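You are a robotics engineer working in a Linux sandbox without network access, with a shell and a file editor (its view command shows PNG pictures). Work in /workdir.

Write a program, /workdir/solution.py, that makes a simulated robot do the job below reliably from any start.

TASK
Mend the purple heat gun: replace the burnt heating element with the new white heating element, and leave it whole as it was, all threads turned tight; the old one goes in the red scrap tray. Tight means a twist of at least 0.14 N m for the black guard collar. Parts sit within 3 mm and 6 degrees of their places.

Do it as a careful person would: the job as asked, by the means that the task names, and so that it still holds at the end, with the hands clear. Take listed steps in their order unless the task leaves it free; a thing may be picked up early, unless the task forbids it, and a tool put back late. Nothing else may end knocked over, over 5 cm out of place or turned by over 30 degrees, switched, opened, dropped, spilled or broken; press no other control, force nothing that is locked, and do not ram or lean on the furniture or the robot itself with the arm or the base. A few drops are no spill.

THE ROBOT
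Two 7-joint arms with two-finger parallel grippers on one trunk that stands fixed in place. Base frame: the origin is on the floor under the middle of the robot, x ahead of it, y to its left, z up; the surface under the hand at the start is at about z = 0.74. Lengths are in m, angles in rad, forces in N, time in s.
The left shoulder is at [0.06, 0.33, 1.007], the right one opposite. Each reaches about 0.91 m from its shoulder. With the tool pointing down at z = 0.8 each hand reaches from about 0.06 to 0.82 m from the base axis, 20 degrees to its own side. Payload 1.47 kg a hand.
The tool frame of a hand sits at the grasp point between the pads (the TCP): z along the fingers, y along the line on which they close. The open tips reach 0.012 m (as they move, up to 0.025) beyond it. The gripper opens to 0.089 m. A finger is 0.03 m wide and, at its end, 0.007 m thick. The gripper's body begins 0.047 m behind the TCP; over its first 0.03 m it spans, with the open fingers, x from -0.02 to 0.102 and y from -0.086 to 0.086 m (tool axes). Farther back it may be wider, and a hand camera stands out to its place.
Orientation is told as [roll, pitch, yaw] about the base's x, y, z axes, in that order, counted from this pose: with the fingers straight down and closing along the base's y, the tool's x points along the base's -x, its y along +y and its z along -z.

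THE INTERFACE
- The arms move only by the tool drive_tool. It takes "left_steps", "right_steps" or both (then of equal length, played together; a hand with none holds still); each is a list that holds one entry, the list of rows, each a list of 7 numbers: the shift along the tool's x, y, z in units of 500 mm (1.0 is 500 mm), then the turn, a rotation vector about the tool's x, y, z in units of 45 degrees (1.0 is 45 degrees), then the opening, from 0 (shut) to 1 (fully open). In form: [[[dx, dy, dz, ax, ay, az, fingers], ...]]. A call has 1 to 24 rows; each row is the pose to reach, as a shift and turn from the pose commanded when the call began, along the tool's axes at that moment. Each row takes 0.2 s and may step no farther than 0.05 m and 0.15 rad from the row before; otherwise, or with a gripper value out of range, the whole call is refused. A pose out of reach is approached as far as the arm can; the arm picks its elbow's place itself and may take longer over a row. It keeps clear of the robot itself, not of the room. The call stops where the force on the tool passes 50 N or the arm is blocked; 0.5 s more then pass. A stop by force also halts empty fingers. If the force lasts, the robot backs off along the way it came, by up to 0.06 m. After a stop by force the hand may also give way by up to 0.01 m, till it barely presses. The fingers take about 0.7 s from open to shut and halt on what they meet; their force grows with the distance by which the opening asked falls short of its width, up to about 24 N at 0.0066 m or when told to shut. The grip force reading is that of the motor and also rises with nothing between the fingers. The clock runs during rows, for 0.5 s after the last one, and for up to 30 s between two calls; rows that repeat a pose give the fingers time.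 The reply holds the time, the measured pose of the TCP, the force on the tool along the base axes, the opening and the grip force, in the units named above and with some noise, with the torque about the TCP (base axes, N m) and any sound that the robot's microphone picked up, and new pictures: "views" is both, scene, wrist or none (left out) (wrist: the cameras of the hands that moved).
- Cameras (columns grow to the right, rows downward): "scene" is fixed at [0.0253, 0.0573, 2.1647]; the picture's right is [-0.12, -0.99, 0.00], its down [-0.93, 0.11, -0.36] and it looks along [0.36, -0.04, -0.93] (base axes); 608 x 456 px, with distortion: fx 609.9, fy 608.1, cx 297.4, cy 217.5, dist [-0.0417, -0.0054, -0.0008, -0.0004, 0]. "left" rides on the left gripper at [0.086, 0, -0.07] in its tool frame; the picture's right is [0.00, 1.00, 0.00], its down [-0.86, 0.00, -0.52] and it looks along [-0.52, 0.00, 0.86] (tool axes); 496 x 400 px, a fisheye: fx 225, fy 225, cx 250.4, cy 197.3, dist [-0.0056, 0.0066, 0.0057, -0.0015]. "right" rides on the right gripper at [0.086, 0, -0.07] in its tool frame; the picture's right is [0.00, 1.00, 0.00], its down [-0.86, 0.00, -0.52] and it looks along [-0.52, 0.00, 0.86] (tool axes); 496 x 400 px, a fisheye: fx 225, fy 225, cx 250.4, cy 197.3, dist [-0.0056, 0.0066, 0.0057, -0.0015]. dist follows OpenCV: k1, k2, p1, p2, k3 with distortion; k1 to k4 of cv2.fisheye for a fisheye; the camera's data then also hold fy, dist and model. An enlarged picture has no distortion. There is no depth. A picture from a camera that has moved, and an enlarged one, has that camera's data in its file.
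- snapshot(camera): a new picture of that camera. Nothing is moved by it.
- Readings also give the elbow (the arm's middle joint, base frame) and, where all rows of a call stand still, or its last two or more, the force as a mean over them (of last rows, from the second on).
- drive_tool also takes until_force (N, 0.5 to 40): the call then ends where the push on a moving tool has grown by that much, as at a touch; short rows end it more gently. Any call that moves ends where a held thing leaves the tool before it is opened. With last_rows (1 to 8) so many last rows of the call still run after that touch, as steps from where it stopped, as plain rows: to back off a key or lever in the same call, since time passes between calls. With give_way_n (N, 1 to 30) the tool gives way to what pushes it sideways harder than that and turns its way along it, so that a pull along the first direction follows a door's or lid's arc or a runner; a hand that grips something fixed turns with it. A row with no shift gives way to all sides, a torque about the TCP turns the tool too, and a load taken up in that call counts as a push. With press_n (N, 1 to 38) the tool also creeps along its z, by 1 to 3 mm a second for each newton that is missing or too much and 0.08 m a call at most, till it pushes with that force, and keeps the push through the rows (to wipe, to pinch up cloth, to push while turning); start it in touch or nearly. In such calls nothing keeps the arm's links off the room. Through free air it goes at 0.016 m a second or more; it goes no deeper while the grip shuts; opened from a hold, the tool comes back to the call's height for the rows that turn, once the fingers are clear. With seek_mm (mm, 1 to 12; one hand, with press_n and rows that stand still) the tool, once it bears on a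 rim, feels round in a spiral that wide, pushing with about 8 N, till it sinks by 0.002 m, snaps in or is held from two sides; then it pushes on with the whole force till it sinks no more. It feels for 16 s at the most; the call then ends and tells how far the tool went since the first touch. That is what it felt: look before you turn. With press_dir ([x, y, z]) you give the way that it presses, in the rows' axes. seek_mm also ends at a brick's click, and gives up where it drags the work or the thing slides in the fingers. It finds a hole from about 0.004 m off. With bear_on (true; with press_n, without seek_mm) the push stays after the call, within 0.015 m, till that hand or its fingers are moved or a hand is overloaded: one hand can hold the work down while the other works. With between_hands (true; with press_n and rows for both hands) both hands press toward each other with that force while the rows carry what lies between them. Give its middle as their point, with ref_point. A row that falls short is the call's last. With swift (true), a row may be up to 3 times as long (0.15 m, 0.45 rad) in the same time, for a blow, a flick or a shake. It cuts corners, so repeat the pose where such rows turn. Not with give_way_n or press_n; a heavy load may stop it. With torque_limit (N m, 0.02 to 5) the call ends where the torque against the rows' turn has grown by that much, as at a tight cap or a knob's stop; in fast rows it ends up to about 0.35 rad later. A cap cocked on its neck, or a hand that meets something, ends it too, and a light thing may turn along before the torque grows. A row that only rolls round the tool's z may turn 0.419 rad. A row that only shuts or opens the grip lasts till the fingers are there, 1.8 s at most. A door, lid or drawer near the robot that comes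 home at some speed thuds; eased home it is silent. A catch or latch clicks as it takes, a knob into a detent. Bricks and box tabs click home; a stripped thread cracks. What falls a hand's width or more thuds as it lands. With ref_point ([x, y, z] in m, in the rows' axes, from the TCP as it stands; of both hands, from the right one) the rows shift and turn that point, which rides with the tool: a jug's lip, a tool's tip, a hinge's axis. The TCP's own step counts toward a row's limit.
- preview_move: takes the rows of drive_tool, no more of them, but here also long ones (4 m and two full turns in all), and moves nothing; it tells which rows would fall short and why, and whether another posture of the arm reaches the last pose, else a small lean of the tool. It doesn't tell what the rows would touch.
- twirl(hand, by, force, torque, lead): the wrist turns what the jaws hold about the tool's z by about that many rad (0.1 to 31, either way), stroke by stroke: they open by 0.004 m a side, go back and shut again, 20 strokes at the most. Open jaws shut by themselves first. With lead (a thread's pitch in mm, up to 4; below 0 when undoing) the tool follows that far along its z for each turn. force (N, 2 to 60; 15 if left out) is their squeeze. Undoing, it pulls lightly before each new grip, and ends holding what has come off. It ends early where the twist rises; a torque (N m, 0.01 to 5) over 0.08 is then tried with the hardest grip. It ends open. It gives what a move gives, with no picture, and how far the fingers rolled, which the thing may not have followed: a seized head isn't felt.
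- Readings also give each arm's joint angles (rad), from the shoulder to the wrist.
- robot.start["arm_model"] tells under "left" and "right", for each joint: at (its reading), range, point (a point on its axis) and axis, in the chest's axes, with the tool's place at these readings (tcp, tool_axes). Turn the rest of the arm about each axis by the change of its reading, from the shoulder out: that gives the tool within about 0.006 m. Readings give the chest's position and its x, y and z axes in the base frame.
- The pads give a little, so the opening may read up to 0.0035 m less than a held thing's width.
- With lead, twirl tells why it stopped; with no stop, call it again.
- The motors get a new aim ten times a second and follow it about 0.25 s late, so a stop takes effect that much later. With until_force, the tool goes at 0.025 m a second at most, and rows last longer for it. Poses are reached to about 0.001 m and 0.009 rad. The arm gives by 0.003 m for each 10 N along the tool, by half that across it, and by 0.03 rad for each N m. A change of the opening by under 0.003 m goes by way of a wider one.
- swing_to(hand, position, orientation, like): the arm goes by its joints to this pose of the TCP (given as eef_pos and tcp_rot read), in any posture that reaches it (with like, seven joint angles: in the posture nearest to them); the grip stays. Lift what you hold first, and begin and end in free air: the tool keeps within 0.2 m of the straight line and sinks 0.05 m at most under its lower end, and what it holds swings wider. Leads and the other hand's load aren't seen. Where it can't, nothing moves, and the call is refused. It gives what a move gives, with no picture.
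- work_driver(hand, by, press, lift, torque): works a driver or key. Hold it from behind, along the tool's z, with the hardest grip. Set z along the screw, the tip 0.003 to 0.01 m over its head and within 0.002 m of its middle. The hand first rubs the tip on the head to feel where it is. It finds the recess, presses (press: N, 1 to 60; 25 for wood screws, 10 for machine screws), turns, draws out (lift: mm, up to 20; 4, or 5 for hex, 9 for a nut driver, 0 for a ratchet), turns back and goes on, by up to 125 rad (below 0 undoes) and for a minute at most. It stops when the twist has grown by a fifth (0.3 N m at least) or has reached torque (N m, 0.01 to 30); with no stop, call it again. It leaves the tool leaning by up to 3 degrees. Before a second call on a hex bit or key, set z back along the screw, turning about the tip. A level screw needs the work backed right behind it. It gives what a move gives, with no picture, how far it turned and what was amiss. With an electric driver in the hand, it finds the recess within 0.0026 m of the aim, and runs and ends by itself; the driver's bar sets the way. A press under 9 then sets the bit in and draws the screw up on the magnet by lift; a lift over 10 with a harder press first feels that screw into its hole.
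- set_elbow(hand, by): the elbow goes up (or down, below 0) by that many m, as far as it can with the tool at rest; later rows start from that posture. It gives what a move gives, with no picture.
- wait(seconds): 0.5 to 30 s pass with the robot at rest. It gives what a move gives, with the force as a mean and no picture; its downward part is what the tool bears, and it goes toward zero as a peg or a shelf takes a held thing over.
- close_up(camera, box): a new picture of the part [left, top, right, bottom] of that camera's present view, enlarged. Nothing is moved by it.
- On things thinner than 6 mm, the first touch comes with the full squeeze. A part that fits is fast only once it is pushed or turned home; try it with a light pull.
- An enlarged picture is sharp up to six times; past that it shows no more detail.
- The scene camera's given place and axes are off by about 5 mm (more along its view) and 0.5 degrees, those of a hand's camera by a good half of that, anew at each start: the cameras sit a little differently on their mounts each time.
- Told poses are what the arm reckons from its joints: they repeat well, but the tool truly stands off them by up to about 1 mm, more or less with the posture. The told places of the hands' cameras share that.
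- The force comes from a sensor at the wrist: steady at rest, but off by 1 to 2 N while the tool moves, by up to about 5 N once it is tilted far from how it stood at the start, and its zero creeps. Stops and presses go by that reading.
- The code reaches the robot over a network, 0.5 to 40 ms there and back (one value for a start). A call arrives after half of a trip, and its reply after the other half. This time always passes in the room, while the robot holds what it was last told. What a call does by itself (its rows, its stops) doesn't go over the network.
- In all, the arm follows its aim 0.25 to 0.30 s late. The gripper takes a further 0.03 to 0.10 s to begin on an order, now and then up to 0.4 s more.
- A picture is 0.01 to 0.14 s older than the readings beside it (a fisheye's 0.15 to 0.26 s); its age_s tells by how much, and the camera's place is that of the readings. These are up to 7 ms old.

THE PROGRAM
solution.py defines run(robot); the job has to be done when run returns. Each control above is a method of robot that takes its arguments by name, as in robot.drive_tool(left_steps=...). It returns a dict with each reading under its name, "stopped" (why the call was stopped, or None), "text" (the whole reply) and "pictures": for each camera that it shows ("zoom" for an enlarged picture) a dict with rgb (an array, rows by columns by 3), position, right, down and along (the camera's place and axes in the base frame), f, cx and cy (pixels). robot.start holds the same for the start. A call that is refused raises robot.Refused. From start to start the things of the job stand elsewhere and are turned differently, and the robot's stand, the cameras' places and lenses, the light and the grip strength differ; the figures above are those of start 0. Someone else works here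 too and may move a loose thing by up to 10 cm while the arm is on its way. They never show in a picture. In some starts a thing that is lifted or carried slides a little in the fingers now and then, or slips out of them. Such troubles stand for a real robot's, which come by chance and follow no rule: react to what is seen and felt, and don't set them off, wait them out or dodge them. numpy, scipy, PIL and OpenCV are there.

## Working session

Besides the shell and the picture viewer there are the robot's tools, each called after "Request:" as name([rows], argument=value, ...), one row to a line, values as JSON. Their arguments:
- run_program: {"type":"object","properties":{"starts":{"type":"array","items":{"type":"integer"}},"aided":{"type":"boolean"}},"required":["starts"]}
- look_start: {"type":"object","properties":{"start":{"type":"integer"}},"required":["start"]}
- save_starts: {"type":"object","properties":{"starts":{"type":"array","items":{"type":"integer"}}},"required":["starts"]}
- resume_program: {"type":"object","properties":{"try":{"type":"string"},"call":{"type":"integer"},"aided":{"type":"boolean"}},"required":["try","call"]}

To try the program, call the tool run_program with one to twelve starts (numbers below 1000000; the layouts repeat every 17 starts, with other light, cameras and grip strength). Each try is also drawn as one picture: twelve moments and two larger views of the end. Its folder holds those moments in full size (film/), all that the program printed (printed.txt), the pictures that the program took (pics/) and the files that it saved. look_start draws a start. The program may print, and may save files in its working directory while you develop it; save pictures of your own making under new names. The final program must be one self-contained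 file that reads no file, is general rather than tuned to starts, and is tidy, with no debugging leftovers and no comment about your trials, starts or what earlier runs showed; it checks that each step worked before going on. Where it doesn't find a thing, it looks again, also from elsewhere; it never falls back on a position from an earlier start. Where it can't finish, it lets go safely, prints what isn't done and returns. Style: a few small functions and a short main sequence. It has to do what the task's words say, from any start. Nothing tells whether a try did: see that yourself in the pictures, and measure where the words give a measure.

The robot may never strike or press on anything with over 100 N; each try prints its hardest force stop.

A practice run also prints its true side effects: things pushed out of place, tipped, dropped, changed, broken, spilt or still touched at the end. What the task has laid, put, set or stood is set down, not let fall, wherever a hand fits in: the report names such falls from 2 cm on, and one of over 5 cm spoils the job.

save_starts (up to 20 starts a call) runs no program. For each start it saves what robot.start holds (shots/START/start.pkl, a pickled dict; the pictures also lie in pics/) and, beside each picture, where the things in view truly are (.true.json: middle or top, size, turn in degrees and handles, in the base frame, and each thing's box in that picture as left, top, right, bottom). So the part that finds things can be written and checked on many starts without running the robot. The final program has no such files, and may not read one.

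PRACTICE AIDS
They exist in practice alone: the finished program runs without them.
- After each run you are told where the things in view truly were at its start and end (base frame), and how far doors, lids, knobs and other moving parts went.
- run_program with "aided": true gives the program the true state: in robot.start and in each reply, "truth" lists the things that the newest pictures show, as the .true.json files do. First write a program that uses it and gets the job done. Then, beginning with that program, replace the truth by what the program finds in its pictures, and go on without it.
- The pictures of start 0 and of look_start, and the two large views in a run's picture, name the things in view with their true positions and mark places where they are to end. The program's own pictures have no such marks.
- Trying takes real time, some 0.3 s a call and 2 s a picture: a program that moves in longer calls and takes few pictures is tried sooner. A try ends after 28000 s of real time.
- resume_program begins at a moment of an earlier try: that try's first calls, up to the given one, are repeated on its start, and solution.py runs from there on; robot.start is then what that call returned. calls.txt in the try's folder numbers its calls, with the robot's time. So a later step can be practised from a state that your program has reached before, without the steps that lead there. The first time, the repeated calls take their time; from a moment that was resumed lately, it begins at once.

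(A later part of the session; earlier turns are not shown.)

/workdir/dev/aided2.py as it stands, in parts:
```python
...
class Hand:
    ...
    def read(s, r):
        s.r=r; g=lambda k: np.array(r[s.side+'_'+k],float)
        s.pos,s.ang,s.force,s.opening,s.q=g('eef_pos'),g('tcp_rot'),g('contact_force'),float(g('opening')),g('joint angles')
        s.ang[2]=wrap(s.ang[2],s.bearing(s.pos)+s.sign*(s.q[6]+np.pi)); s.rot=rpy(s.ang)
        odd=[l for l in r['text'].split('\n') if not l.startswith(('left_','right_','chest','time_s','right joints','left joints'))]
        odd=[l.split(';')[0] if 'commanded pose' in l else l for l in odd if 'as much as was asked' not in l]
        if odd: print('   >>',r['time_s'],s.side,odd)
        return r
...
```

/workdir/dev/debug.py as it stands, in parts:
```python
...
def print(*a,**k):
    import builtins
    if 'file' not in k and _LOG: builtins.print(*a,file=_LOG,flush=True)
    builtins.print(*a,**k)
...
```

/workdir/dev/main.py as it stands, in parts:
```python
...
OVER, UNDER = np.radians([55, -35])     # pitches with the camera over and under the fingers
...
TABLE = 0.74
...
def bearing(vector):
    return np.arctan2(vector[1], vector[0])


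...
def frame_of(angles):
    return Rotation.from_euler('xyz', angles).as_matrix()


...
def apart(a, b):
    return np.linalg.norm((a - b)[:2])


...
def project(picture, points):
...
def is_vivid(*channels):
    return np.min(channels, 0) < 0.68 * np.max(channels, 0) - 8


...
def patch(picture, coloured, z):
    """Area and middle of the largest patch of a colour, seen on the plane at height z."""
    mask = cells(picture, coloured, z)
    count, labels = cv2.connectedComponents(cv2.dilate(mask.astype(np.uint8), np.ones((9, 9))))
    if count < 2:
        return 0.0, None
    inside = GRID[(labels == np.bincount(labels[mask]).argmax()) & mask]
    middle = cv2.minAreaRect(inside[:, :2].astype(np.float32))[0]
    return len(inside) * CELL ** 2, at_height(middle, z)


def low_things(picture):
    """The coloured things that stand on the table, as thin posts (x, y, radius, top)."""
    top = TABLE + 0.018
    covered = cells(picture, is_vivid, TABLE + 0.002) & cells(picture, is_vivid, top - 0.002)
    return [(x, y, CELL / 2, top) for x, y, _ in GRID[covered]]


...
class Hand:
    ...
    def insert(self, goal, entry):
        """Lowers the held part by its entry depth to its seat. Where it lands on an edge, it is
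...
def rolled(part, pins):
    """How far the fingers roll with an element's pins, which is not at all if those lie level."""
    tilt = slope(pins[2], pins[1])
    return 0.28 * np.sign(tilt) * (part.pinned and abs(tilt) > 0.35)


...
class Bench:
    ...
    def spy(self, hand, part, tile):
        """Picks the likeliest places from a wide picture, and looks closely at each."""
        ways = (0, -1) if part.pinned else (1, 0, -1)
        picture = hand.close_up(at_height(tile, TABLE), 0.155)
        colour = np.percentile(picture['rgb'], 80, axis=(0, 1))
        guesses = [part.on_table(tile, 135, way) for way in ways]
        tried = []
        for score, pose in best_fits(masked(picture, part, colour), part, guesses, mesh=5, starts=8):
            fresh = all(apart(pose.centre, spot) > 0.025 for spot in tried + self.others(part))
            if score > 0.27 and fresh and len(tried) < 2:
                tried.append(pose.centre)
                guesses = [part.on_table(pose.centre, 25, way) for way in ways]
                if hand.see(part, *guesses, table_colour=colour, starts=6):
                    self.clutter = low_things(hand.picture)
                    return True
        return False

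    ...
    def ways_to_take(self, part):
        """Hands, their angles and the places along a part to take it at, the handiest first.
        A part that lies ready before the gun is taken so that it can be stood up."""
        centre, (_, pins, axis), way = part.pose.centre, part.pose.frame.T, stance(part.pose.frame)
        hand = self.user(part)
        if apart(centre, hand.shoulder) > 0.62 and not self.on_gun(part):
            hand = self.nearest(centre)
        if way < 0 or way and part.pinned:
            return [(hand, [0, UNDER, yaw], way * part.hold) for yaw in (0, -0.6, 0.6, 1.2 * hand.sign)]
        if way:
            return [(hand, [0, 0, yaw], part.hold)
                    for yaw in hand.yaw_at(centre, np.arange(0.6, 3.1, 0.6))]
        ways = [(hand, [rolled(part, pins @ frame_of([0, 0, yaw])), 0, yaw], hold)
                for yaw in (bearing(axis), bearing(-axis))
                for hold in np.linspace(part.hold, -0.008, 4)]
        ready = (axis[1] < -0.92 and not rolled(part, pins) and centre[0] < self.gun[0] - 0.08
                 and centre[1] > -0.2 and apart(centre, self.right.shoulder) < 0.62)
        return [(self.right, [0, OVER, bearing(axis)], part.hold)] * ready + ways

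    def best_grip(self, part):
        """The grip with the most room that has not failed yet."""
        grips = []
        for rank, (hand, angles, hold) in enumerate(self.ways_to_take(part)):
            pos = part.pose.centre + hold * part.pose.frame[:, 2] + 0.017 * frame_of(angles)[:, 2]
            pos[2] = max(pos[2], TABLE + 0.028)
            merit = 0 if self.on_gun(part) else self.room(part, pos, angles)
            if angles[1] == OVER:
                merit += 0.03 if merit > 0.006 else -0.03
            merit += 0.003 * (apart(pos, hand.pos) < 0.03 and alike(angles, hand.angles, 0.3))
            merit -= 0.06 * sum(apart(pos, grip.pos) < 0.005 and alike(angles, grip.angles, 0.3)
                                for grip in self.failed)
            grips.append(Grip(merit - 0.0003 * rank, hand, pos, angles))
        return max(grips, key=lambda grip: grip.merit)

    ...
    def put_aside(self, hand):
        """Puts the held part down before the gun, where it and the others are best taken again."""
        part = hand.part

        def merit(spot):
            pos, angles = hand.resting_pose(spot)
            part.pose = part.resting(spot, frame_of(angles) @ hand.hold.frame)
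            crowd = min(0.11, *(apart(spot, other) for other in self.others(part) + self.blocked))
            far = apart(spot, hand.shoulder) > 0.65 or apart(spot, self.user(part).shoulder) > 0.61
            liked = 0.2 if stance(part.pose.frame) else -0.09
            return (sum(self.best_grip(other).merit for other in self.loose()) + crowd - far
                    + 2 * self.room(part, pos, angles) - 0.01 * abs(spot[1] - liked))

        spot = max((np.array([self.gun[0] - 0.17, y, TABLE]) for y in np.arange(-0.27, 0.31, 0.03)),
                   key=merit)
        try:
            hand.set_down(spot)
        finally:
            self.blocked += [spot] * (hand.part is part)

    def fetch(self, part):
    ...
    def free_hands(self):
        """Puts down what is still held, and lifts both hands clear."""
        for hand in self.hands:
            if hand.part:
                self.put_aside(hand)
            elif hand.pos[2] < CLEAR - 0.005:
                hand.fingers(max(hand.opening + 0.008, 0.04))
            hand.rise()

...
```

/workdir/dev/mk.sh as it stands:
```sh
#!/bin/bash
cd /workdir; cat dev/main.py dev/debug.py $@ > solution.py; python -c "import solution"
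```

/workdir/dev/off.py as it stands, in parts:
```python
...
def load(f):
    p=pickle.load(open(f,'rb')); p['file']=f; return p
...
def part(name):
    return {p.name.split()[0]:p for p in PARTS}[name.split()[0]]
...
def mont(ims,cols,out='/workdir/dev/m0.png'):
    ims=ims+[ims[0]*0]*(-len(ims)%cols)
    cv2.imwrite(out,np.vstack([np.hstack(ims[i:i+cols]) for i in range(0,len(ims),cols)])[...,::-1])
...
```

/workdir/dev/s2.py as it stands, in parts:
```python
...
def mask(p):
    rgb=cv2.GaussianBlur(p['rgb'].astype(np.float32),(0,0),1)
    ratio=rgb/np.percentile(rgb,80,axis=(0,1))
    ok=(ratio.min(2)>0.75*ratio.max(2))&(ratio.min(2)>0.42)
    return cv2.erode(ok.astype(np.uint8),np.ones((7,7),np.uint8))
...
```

```bash
cd /workdir; python - <<'E'
s=open('dev/main.py').read()
s=s.replace("""        return [(self.right, [0, OVER, bearing(axis)], part.hold)] * ready + ways
""","""        return [(self.right, [0, OVER, bearing(axis)], part.hold)] + ways if ready else ways
""")
s=s.replace("""            self.blocked += [spot] * (hand.part is part)
""","""            if hand.part:
                self.blocked.append(spot)
""")
s=s.replace("cv2.dilate(mask.astype(np.uint8), np.ones((9, 9))))","cv2.dilate(mask.astype(np.uint8), None, iterations=4))")
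open('dev/main.py','w').write(s)
E
cd dev; python g1.py
```

```text
0 [ 0.595 -0.08   0.899] [0.503, -0.054, 0.753] -177.0
      take white element right [ 0.502 -0.042  0.77 ] [0.   0.   1.62] room 0.0075 hold 0.012
      set white element right [ 0.425 -0.09   0.74 ] [-0.    0.   -1.57]
      set collar right [0.425 0.15  0.74 ] [ 0.  -0.  -0.2]
      take tube right [ 0.595 -0.08   0.916] [ 0.    0.   -0.16] room -0.0213 hold 0.017
      set tube right [0.425 0.03  0.74 ] [ 0.  -0.  -0.2]
      take white element right [ 0.425 -0.116  0.768] [ 0.    0.96 -1.57] room 0.0200 hold 0.026
      0.9s
1 [0.545 0.02  0.899] [0.429, -0.053, 0.753] -174.0
      take white element right [ 0.428 -0.041  0.77 ] [0.   0.   1.68] room 0.0200 hold 0.012
      set white element right [ 0.375 -0.09   0.74 ] [-0.    0.   -1.57]
      set collar left [0.375 0.21  0.74 ] [ 0.  -0.   0.2]
      take tube left [0.545 0.02  0.916] [0.   0.   0.03] room -0.0213 hold 0.017
      set tube left [0.375 0.06  0.74 ] [ 0.  -0.   0.2]
      take white element right [ 0.375 -0.116  0.768] [ 0.    0.96 -1.57] room 0.0200 hold 0.026
      1.0s
2 [0.545 0.07  0.899] [0.359, 0.208, 0.753] 89.0
      take white element right [0.371 0.208 0.77 ] [ 0.    0.   -0.02] room 0.0200 hold 0.012
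      set white element right [ 0.375 -0.09   0.74 ] [-0.    0.   -1.57]
      set collar left [0.375 0.21  0.74 ] [ 0.  -0.   0.2]
      take tube left [0.545 0.07  0.916] [0.   0.   0.11] room -0.0213 hold 0.017
      set tube left [0.375 0.06  0.74 ] [ 0.  -0.   0.2]
      take white element right [ 0.375 -0.116  0.768] [ 0.    0.96 -1.57] room 0.0200 hold 0.026
      1.1s
3 [0.645 0.07  0.899] [0.53, 0.375, 0.753] 3.0
      take white element left [0.531 0.363 0.77 ] [ 0.    0.   -1.52] room 0.0200 hold 0.012
      set white element left [ 0.475 -0.09   0.74 ] [-0.    0.   -1.57]
      set collar left [0.475 0.21  0.74 ] [ 0.  -0.   0.2]
      take tube left [0.645 0.07  0.916] [0.   0.   0.18] room -0.0212 hold 0.017
      set tube left [0.475 0.06  0.74 ] [ 0.  -0.   0.2]
      take white element right [ 0.475 -0.116  0.768] [ 0.    0.96 -1.57] room 0.0200 hold 0.026
      1.0s
4 [ 0.495 -0.08   0.899] [0.387, -0.164, 0.753] -82.0
      take white element right [ 0.375 -0.166  0.77 ] [0.   0.   0.14] room 0.0200 hold 0.012
      set white element right [ 0.325 -0.09   0.74 ] [-0.    0.    1.57]
      set collar right [0.325 0.21  0.74 ] [ 0.  -0.  -0.2]
      take tube right [ 0.495 -0.08   0.916] [ 0.    0.   -0.08] room -0.0213 hold 0.017
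      set tube right [0.325 0.09  0.74 ] [ 0.  -0.  -0.2]
      take white element right [ 0.325 -0.116  0.768] [ 0.    0.96 -1.57] room 0.0200 hold 0.026
      1.0s
5 [ 0.545 -0.03   0.899] [0.438, -0.104, 0.753] 20.0
      take white element right [ 0.435 -0.096  0.77 ] [ 0.    0.   -1.22] room 0.0160 hold -0.008
      set white element right [ 0.375 -0.09   0.74 ] [-0.    0.   -1.57]
      set collar right [0.375 0.18  0.74 ] [ 0.  -0.  -0.2]
      take tube right [ 0.545 -0.03   0.916] [ 0.    0.   -0.05] room -0.0213 hold 0.017
      set tube right [0.375 0.03  0.74 ] [ 0.  -0.  -0.2]
      take white element right [ 0.375 -0.116  0.768] [ 0.    0.96 -1.57] room 0.0200 hold 0.026
      1.0s
6 [ 0.545 -0.03   0.899] [0.552, 0.113, 0.753] 106.0
      take white element left [0.557 0.114 0.77 ] [0.   0.   0.28] room 0.0020 hold 0.005
      set white element left [ 0.375 -0.09   0.74 ] [-0.    0.   -1.57]
      set collar right [0.375 0.18  0.74 ] [ 0.  -0.  -0.2]
      take tube right [ 0.545 -0.03   0.916] [ 0.    0.   -0.05] room -0.0213 hold 0.017
      set tube right [0.375 0.03  0.74 ] [ 0.  -0.  -0.2]
      take white element right [ 0.375 -0.116  0.768] [ 0.    0.96 -1.57] room 0.0200 hold 0.026
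      1.1s
7 [ 0.595 -0.03   0.899] [0.671, 0.193, 0.753] 47.0
      take white element left [0.68  0.185 0.77 ] [ 0.    0.   -0.75] room 0.0200 hold 0.012
      set white element left [ 0.425 -0.09   0.74 ] [-0.    0.   -1.57]
      set collar right [0.425 0.15  0.74 ] [ 0.  -0.  -0.2]
      take tube right [ 0.595 -0.03   0.916] [ 0.    0.   -0.09] room -0.0213 hold 0.017
      set tube right [0.425 0.03  0.74 ] [ 0.  -0.  -0.2]
      take white element right [ 0.425 -0.116  0.768] [ 0.    0.96 -1.57] room 0.0200 hold 0.026
      1.0s
8 [0.595 0.02  0.899] [0.449, 0.008, 0.753] 141.0
      take white element right [0.457 0.017 0.77 ] [0.   0.   0.89] room 0.0200 hold 0.012
      set white element right [ 0.425 -0.09   0.74 ] [-0.    0.   -1.57]
      set collar left [0.425 0.21  0.74 ] [ 0.  -0.   0.2]
      take tube left [0.595 0.02  0.916] [0.   0.   0.07] room -0.0213 hold 0.017
      set tube left [0.425 0.06  0.74 ] [ 0.  -0.   0.2]
      take white element right [ 0.425 -0.116  0.768] [ 0.    0.96 -1.57] room 0.0200 hold 0.026
      1.0s
9 [0.495 0.07  0.899] [0.517, 0.187, 0.753] -107.0
      take white element left [0.506 0.191 0.77 ] [0.   0.   2.84] room 0.0200 hold 0.012
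      set white element left [ 0.325 -0.09   0.74 ] [-0.    0.   -1.57]
      set collar left [0.325 0.21  0.74 ] [ 0.  -0.   0.2]
      take tube left [0.495 0.07  0.916] [0.   0.   0.06] room -0.0213 hold 0.017
      set tube left [0.325 0.06  0.74 ] [ 0.  -0.   0.2]
      take white element right [ 0.325 -0.116  0.768] [ 0.    0.96 -1.57] room 0.0200 hold 0.026
      1.0s
10 [0.595 0.07  0.899] [0.392, 0.207, 0.753] -27.0
      take white element left [0.387 0.196 0.77 ] [ 0.    0.   -2.04] room 0.0200 hold 0.012
      set white element left [ 0.425 -0.09   0.74 ] [-0.    0.   -1.57]
      set collar left [0.425 0.21  0.74 ] [ 0.  -0.   0.2]
      take tube left [0.595 0.07  0.916] [0.   0.   0.15] room -0.0213 hold 0.017
      set tube left [0.425 0.09  0.74 ] [ 0.  -0.   0.2]
      take white element right [ 0.425 -0.102  0.77 ] [ 0.    0.   -1.57] room 0.0200 hold 0.012
      1.0s
11 [ 0.595 -0.08   0.899] [0.727, -0.121, 0.753] -52.0
      take white element right [ 0.718 -0.128  0.77 ] [ 0.    0.   -2.48] room 0.0200 hold 0.012
      set white element right [ 0.425 -0.09   0.74 ] [-0.    0.   -1.57]
      set collar right [0.425 0.15  0.74 ] [ 0.  -0.  -0.2]
      take tube right [ 0.595 -0.08   0.916] [ 0.    0.   -0.16] room -0.0213 hold 0.017
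      set tube right [0.425 0.03  0.74 ] [ 0.  -0.  -0.2]
      take white element right [ 0.425 -0.116  0.768] [ 0.    0.96 -1.57] room 0.0200 hold 0.026
      1.0s
12 [ 0.545 -0.03   0.899] [0.537, 0.281, 0.753] -28.0
      take white element left [0.531 0.27  0.77 ] [ 0.    0.   -2.06] room 0.0200 hold 0.012
      set white element left [ 0.375 -0.09   0.74 ] [-0.    0.   -1.57]
      set collar right [0.375 0.18  0.74 ] [ 0.  -0.  -0.2]
      take tube right [ 0.545 -0.03   0.916] [ 0.    0.   -0.05] room -0.0213 hold 0.017
      set tube right [0.375 0.03  0.74 ] [ 0.  -0.  -0.2]
      take white element right [ 0.375 -0.116  0.768] [ 0.    0.96 -1.57] room 0.0200 hold 0.026
      1.0s
13 [ 0.545 -0.03   0.899] [0.605, 0.202, 0.753] -14.0
      take white element left [0.607 0.21  0.77 ] [ 0.    0.   -1.82] room 0.0044 hold -0.008
      set white element left [ 0.375 -0.09   0.74 ] [-0.    0.   -1.57]
      set collar right [0.375 0.18  0.74 ] [ 0.  -0.  -0.2]
      take tube right [ 0.545 -0.03   0.916] [ 0.    0.   -0.05] room -0.0213 hold 0.017
      set tube right [0.375 0.03  0.74 ] [ 0.  -0.  -0.2]
      take white element right [ 0.375 -0.102  0.77 ] [0.   0.   1.57] room 0.0200 hold 0.012
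      1.0s
14 [0.595 0.12  0.899] [0.423, 0.183, 0.753] -102.0
      take white element left [0.411 0.185 0.77 ] [0.   0.   2.93] room 0.0200 hold 0.012
      set white element left [ 0.425 -0.09   0.74 ] [-0.    0.   -1.57]
      set collar left [0.425 0.21  0.74 ] [ 0.  -0.   0.2]
      take tube left [0.595 0.12  0.916] [0.   0.   0.23] room -0.0213 hold 0.017
      set tube left [0.425 0.06  0.74 ] [ 0.  -0.   0.2]
      take white element right [ 0.425 -0.116  0.768] [ 0.    0.96 -1.57] room 0.0200 hold 0.026
      1.1s
15 [0.545 0.02  0.899] [0.423, 0.24, 0.753] -55.0
      take white element left [0.413 0.233 0.77 ] [ 0.    0.   -2.53] room 0.0200 hold 0.012
      set white element left [ 0.375 -0.09   0.74 ] [-0.    0.   -1.57]
      set collar left [0.375 0.21  0.74 ] [ 0.  -0.   0.2]
      take tube left [0.545 0.02  0.916] [0.   0.   0.03] room -0.0213 hold 0.017
      set tube left [0.375 0.06  0.74 ] [ 0.  -0.   0.2]
      take white element right [ 0.375 -0.116  0.768] [ 0.    0.96 -1.57] room 0.0200 hold 0.026
      1.0s
16 [ 0.645 -0.03   0.899] [0.592, 0.27, 0.753] -44.0
      take white element left [0.584 0.261 0.77 ] [ 0.    0.   -2.34] room 0.0197 hold 0.012
      set white element left [ 0.475 -0.09   0.74 ] [-0.    0.   -1.57]
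      set collar right [0.475 0.09  0.74 ] [ 0.  -0.  -0.2]
      take tube right [ 0.645 -0.03   0.916] [ 0.    0.   -0.13] room -0.0213 hold 0.017
      set tube right [0.475 0.    0.74 ] [ 0.  -0.  -0.2]
      take white element right [ 0.475 -0.116  0.768] [ 0.    0.96 -1.57] room 0.0200 hold 0.026
      1.1s
```

```bash
cd /workdir; python - <<'E'
s=open('dev/main.py').read()
old=s[s.index("        ways = [(hand, [rolled(part, pins @ frame_of([0, 0, yaw])), 0, yaw], hold)"):s.index("    def best_grip")]
new='''        yaw = bearing(axis)
        roll = rolled(part, pins @ frame_of([0, 0, yaw]))
        ways = [(hand, angles, hold) for angles in ([roll, 0, yaw], [-roll, 0, yaw + np.pi])
                for hold in np.linspace(part.hold, -0.008, 4)]
        if (axis[1] < -0.92 and not roll and centre[0] < self.gun[0] - 0.08 and centre[1] > -0.2
                and apart(centre, self.right.shoulder) < 0.62):
            ways.insert(0, (self.right, [0, OVER, yaw], part.hold))
        return ways

'''
s=s.replace(old,new)
open('dev/main.py','w').write(s)
E
cd dev; python g1.py | grep -A6 -E "^(6|10|13|16) "; python g1.py | grep -c " 0.96 "; ls ../runs/021_start23/*.pkl | head -30; grep -E "white" ../runs/021_start23/log.txt | head -12
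```

```text
6 [ 0.545 -0.03   0.899] [0.552, 0.113, 0.753] 106.0
      take white element left [0.557 0.114 0.77 ] [0.   0.   0.28] room 0.0020 hold 0.005
      set white element left [ 0.375 -0.09   0.74 ] [-0.    0.   -1.57]
      set collar right [0.375 0.18  0.74 ] [ 0.  -0.  -0.2]
      take tube right [ 0.545 -0.03   0.916] [ 0.    0.   -0.05] room -0.0213 hold 0.017
      set tube right [0.375 0.03  0.74 ] [ 0.  -0.  -0.2]
      take white element right [ 0.375 -0.116  0.768] [ 0.    0.96 -1.57] room 0.0200 hold 0.026
--
10 [0.595 0.07  0.899] [0.392, 0.207, 0.753] -27.0
      take white element left [0.387 0.196 0.77 ] [ 0.    0.   -2.04] room 0.0200 hold 0.012
      set white element left [ 0.425 -0.09   0.74 ] [-0.    0.   -1.57]
      set collar left [0.425 0.21  0.74 ] [ 0.  -0.   0.2]
      take tube left [0.595 0.07  0.916] [0.   0.   0.15] room -0.0213 hold 0.017
      set tube left [0.425 0.06  0.74 ] [ 0.  -0.   0.2]
      take white element right [ 0.425 -0.116  0.768] [ 0.    0.96 -1.57] room 0.0200 hold 0.026
--
13 [ 0.545 -0.03   0.899] [0.605, 0.202, 0.753] -14.0
      take white element left [0.607 0.21  0.77 ] [ 0.    0.   -1.82] room 0.0044 hold -0.008
      set white element left [ 0.375 -0.09   0.74 ] [-0.    0.   -1.57]
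      set collar right [0.375 0.18  0.74 ] [ 0.  -0.  -0.2]
      take tube right [ 0.545 -0.03   0.916] [ 0.    0.   -0.05] room -0.0213 hold 0.017
      set tube right [0.375 0.03  0.74 ] [ 0.  -0.  -0.2]
      take white element right [ 0.375 -0.116  0.768] [ 0.    0.96 -1.57] room 0.0200 hold 0.026
--
16 [ 0.645 -0.03   0.899] [0.592, 0.27, 0.753] -44.0
      take white element left [0.584 0.261 0.77 ] [ 0.    0.   -2.34] room 0.0197 hold 0.012
      set white element left [ 0.475 -0.09   0.74 ] [-0.    0.   -1.57]
      set collar right [0.475 0.09  0.74 ] [ 0.  -0.  -0.2]
      take tube right [ 0.645 -0.03   0.916] [ 0.    0.   -0.13] room -0.0213 hold 0.017
      set tube right [0.475 0.    0.74 ] [ 0.  -0.  -0.2]
      take white element right [ 0.475 -0.116  0.768] [ 0.    0.96 -1.57] room 0.0200 hold 0.026
17
../runs/021_start23/001_tube.pkl
../runs/021_start23/002_tube.pkl
../runs/021_start23/003_tube.pkl
../runs/021_start23/004_tube.pkl
../runs/021_start23/005_tube.pkl
../runs/021_start23/006_tube.pkl
../runs/021_start23/007_tube.pkl
../runs/021_start23/008_tube.pkl
../runs/021_start23/009_tube.pkl
../runs/021_start23/010_tube.pkl
../runs/021_start23/011_tube.pkl
../runs/021_start23/012_tube.pkl
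../runs/021_start23/013_tube.pkl
../runs/021_start23/014_white.pkl
../runs/021_start23/015_white.pkl
../runs/021_start23/016_white.pkl
../runs/021_start23/017_white.pkl
../runs/021_start23/018_white.pkl
../runs/021_start23/019_white.pkl
../runs/021_start23/020_white.pkl
../runs/021_start23/021_white.pkl
../runs/021_start23/022_white.pkl
../runs/021_start23/023_white.pkl
../runs/021_start23/024_white.pkl
../runs/021_start23/025_white.pkl
../runs/021_start23/026_white.pkl
../runs/021_start23/027_white.pkl
../runs/021_start23/028_white.pkl
== step 1 lay out the white element call 48 t 64.2
014 t71 l white  0.50 [0.5601, 0.1183, 0.7519] d[135.   49.4  -3.1] [15.4  5.   0. ] err [ 8.1  5.3 -1.1] tilt 90 yaw 106.0 | 4s spy<search<lay_out
015 t71 l white  1.29 [0.5498, 0.1152, 0.7538] d[-10.3  -3.1  -1.2] [-163.4   -0.5    0. ] err [-2.2  2.2  0.8] tilt 90 yaw 106.0 | 3s spy<search<lay_out
016 t86 l white  1.38 [0.551, 0.1131, 0.7538] d[ 1.2 -2.1 -1.2] [-164.    -0.4    1.5] err [-1.   0.1  0.8] tilt 90 yaw 106.0 | 2s confirm<pick<lay_out
   grasp l white element [0.5626, 0.1164, 0.7707] open 0.0441 load -0.3
017 t96 l white  0.95 [0.5501, 0.114, 0.7529] d[-0.9  0.9 -2.1] [-164.    0.    0.] err [-1.9  1.  -0.1] tilt 90 yaw 106.0 | 4s spy<search<recover
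018 t96 l white  1.44 [0.55, 0.1143, 0.7531] d[-0.1  0.3 -1.9] [-163.9   -0.1    0. ] err [-2.   1.3  0.1] tilt 90 yaw 106.0 | 3s spy<search<recover
== step 1 lay out the white element call 66 t 96.5
019 t110 l white  1.37 [0.5511, 0.1132, 0.7538] d[ 1.2 -1.1 -1.2] [-164.    -0.4    0.7] err [-0.9  0.2  0.8] tilt 90 yaw 106.0 | 2s confirm<pick<lay_out
   grasp l white element [0.5627, 0.1165, 0.7707] open 0.0441 load -0.1
020 t123 l white  0.95 [0.5498, 0.1143, 0.752] d[-1.4  1.1 -3. ] [-164.5   -0.     0. ] err [-2.2  1.3 -1. ] tilt 90 yaw 106.0 | 4s spy<search<recover
021 t123 l white  1.44 [0.5498, 0.1145, 0.7526] d[ 0.   0.3 -2.4] [-163.8   -0.1    0. ] err [-2.2  1.5 -0.4] tilt 90 yaw 106.0 | 3s spy<search<recover
```

```bash
cd /workdir; cat > dev/g2.py <<'E'
from off import *
fs=[f for f in sorted(glob.glob('/workdir/runs/0[12]*/*white.pkl')) if int(f.split('/')[3][:3])>=17]
ims=[]
for f in fs:
    p=load(f)
    if not p['who'].startswith('spy') or 'mesh' in p['kw'] or p['out'][0][0]<0.62: continue
    t=time.time(); L=np.array(low_things(p)); 
    im=p['rgb'].copy()
    if len(L):
        px=project(p,np.c_[L[:,:2],L[:,3]])
        for u,v in px: cv2.circle(im,(int(u),int(v)),1,(255,0,255),-1)
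    print(f,len(L),round(time.time()-t,2))
    im=cv2.resize(im,(380,380)); cv2.putText(im,f[14:],(3,14),0,0.45,(255,255,0),1); ims.append(im)
mont(ims[:16],4)
E
cd dev; python g2.py
```

```text
/workdir/runs/017_start20/018_white.pkl 0 0.05
/workdir/runs/017_start28/022_white.pkl 38 0.04
/workdir/runs/021_start23/015_white.pkl 881 0.04
/workdir/runs/021_start23/018_white.pkl 678 0.04
/workdir/runs/021_start23/021_white.pkl 655 0.04
/workdir/runs/021_start23/024_white.pkl 688 0.05
/workdir/runs/021_start23/027_white.pkl 677 0.05
/workdir/runs/021_start26/015_white.pkl 590 0.05
/workdir/runs/021_start26/034_white.pkl 40 0.04
/workdir/runs/021_start26/037_white.pkl 824 0.06
/workdir/runs/021_start30/018_white.pkl 660 0.04
/workdir/runs/021_start33/013_white.pkl 490 0.05
/workdir/runs/021_start33/029_white.pkl 0 0.04
/workdir/runs/021_start33/032_white.pkl 0 0.04
/workdir/runs/021_start33/035_white.pkl 0 0.04
/workdir/runs/021_start33/038_white.pkl 0 0.04
```

View /workdir/dev/m0.png

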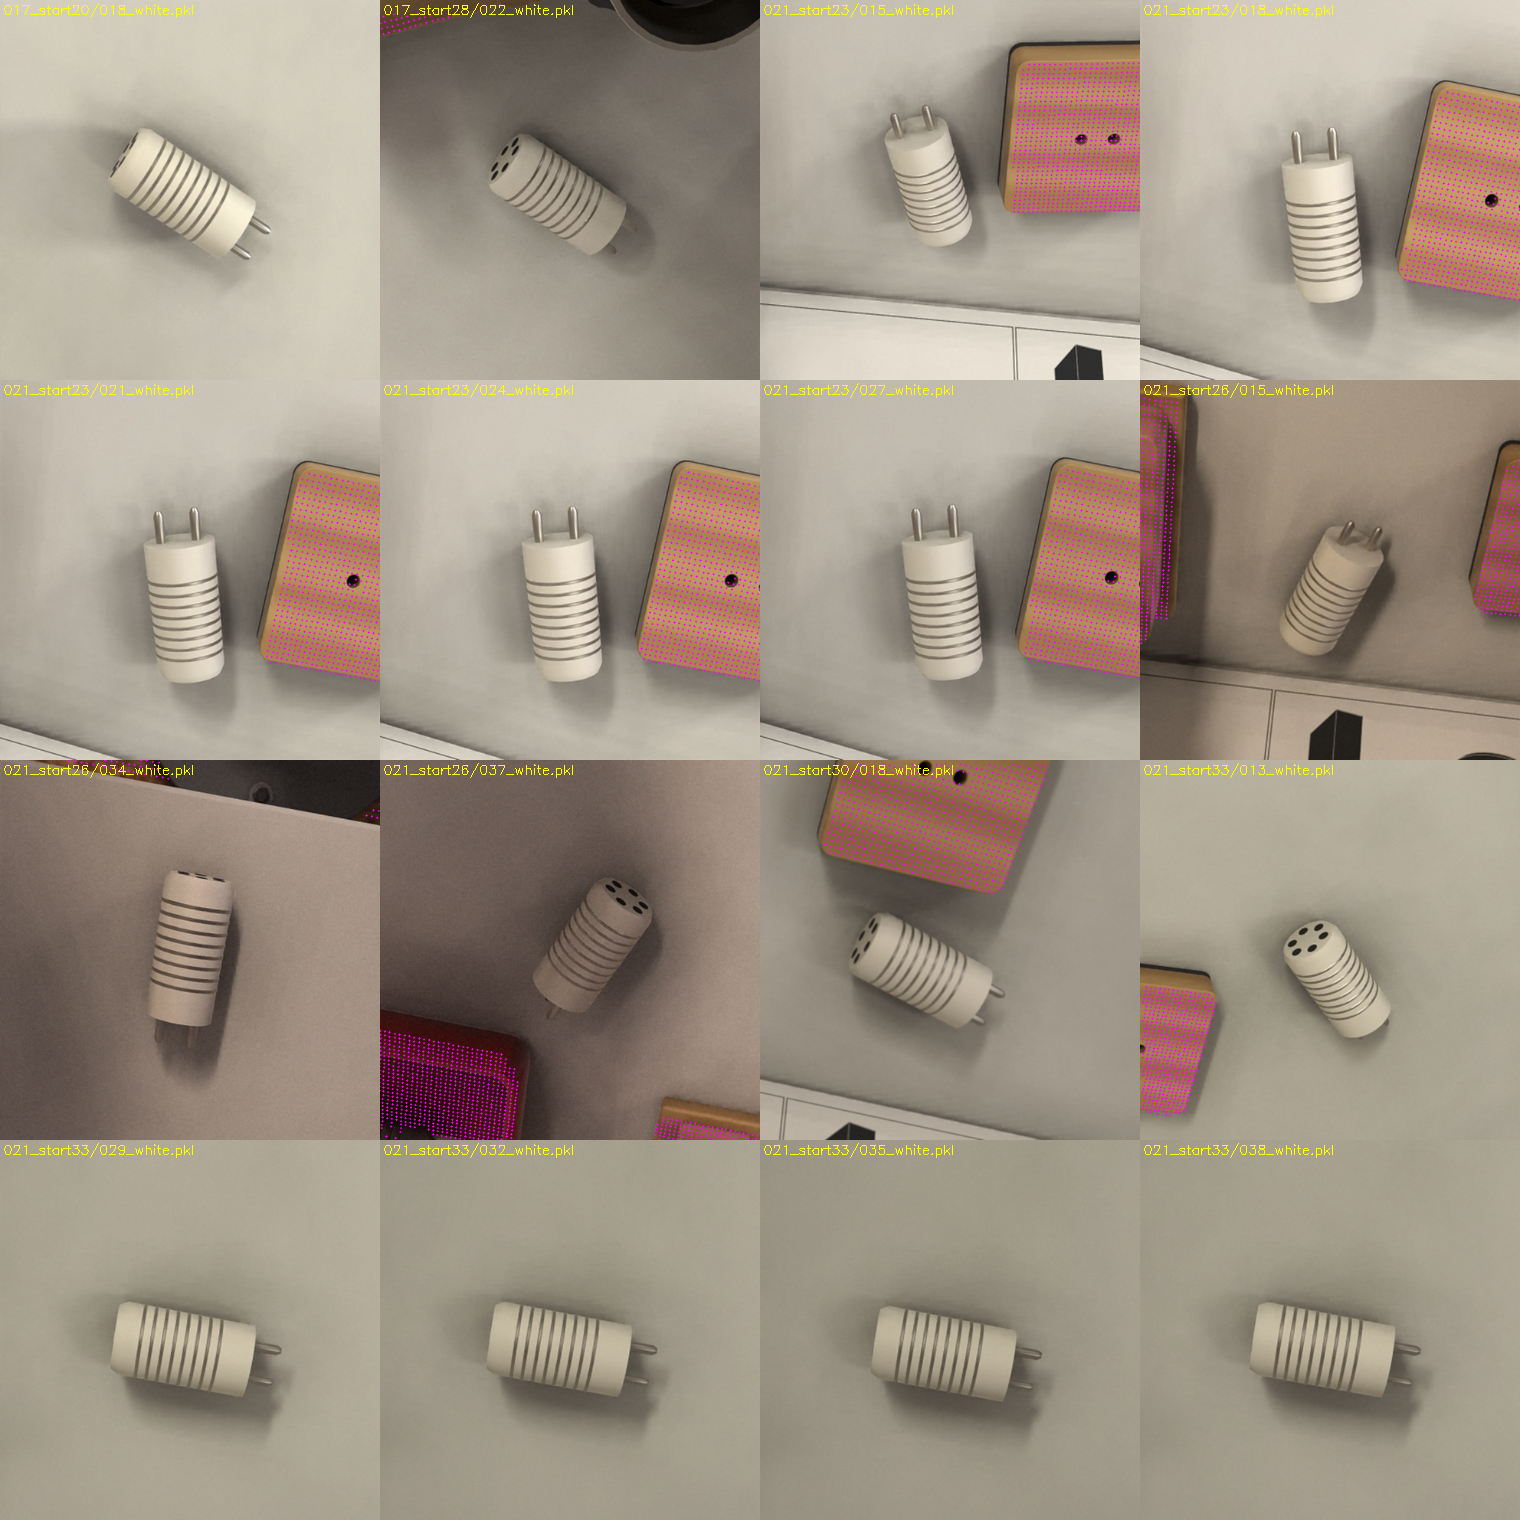

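```bash
cd /workdir; python - <<'E'
s=open('dev/main.py').read()
s=s.replace('''def low_things(picture):
    """The coloured things that stand on the table, as thin posts (x, y, radius, top)."""
    top = TABLE + 0.018
''','''def low_things(picture, table_colour):
    """The coloured things that stand on the table, as thin posts (x, y, radius, top)."""
    picture, top = dict(picture, rgb=picture['rgb'] * 160.0 / table_colour), TABLE + 0.018
''')
s=s.replace("low_things(hand.picture)","low_things(hand.picture, colour)")
s=s.replace("return np.min(channels, 0) < 0.68 * np.max(channels, 0) - 8","return np.min(channels, 0) < 0.76 * np.max(channels, 0) - 8")
open('dev/main.py','w').write(s)
s=open('dev/g2.py').read()
s=s.replace("low_things(p)","low_things(p,np.percentile(load(f[:-13]+'%03d_white.pkl'%(int(f[-13:-10])-1))['rgb'],80,axis=(0,1)))")
open('dev/g2.py','w').write(s)
E
cd dev; python g2.py; cd ..; dev/mk.sh
```

```text
/workdir/runs/017_start20/018_white.pkl 0 0.08
/workdir/runs/017_start28/022_white.pkl 38 0.05
/workdir/runs/021_start23/015_white.pkl 882 0.05
/workdir/runs/021_start23/018_white.pkl 682 0.06
/workdir/runs/021_start23/021_white.pkl 654 0.06
/workdir/runs/021_start23/024_white.pkl 686 0.06
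/workdir/runs/021_start23/027_white.pkl 675 0.06
/workdir/runs/021_start26/015_white.pkl 510 0.06
/workdir/runs/021_start26/034_white.pkl 38 0.05
/workdir/runs/021_start26/037_white.pkl 814 0.05
/workdir/runs/021_start30/018_white.pkl 660 0.05
/workdir/runs/021_start33/013_white.pkl 486 0.06
/workdir/runs/021_start33/029_white.pkl 0 0.07
/workdir/runs/021_start33/032_white.pkl 0 0.08
/workdir/runs/021_start33/035_white.pkl 0 0.07
/workdir/runs/021_start33/038_white.pkl 0 0.07
```

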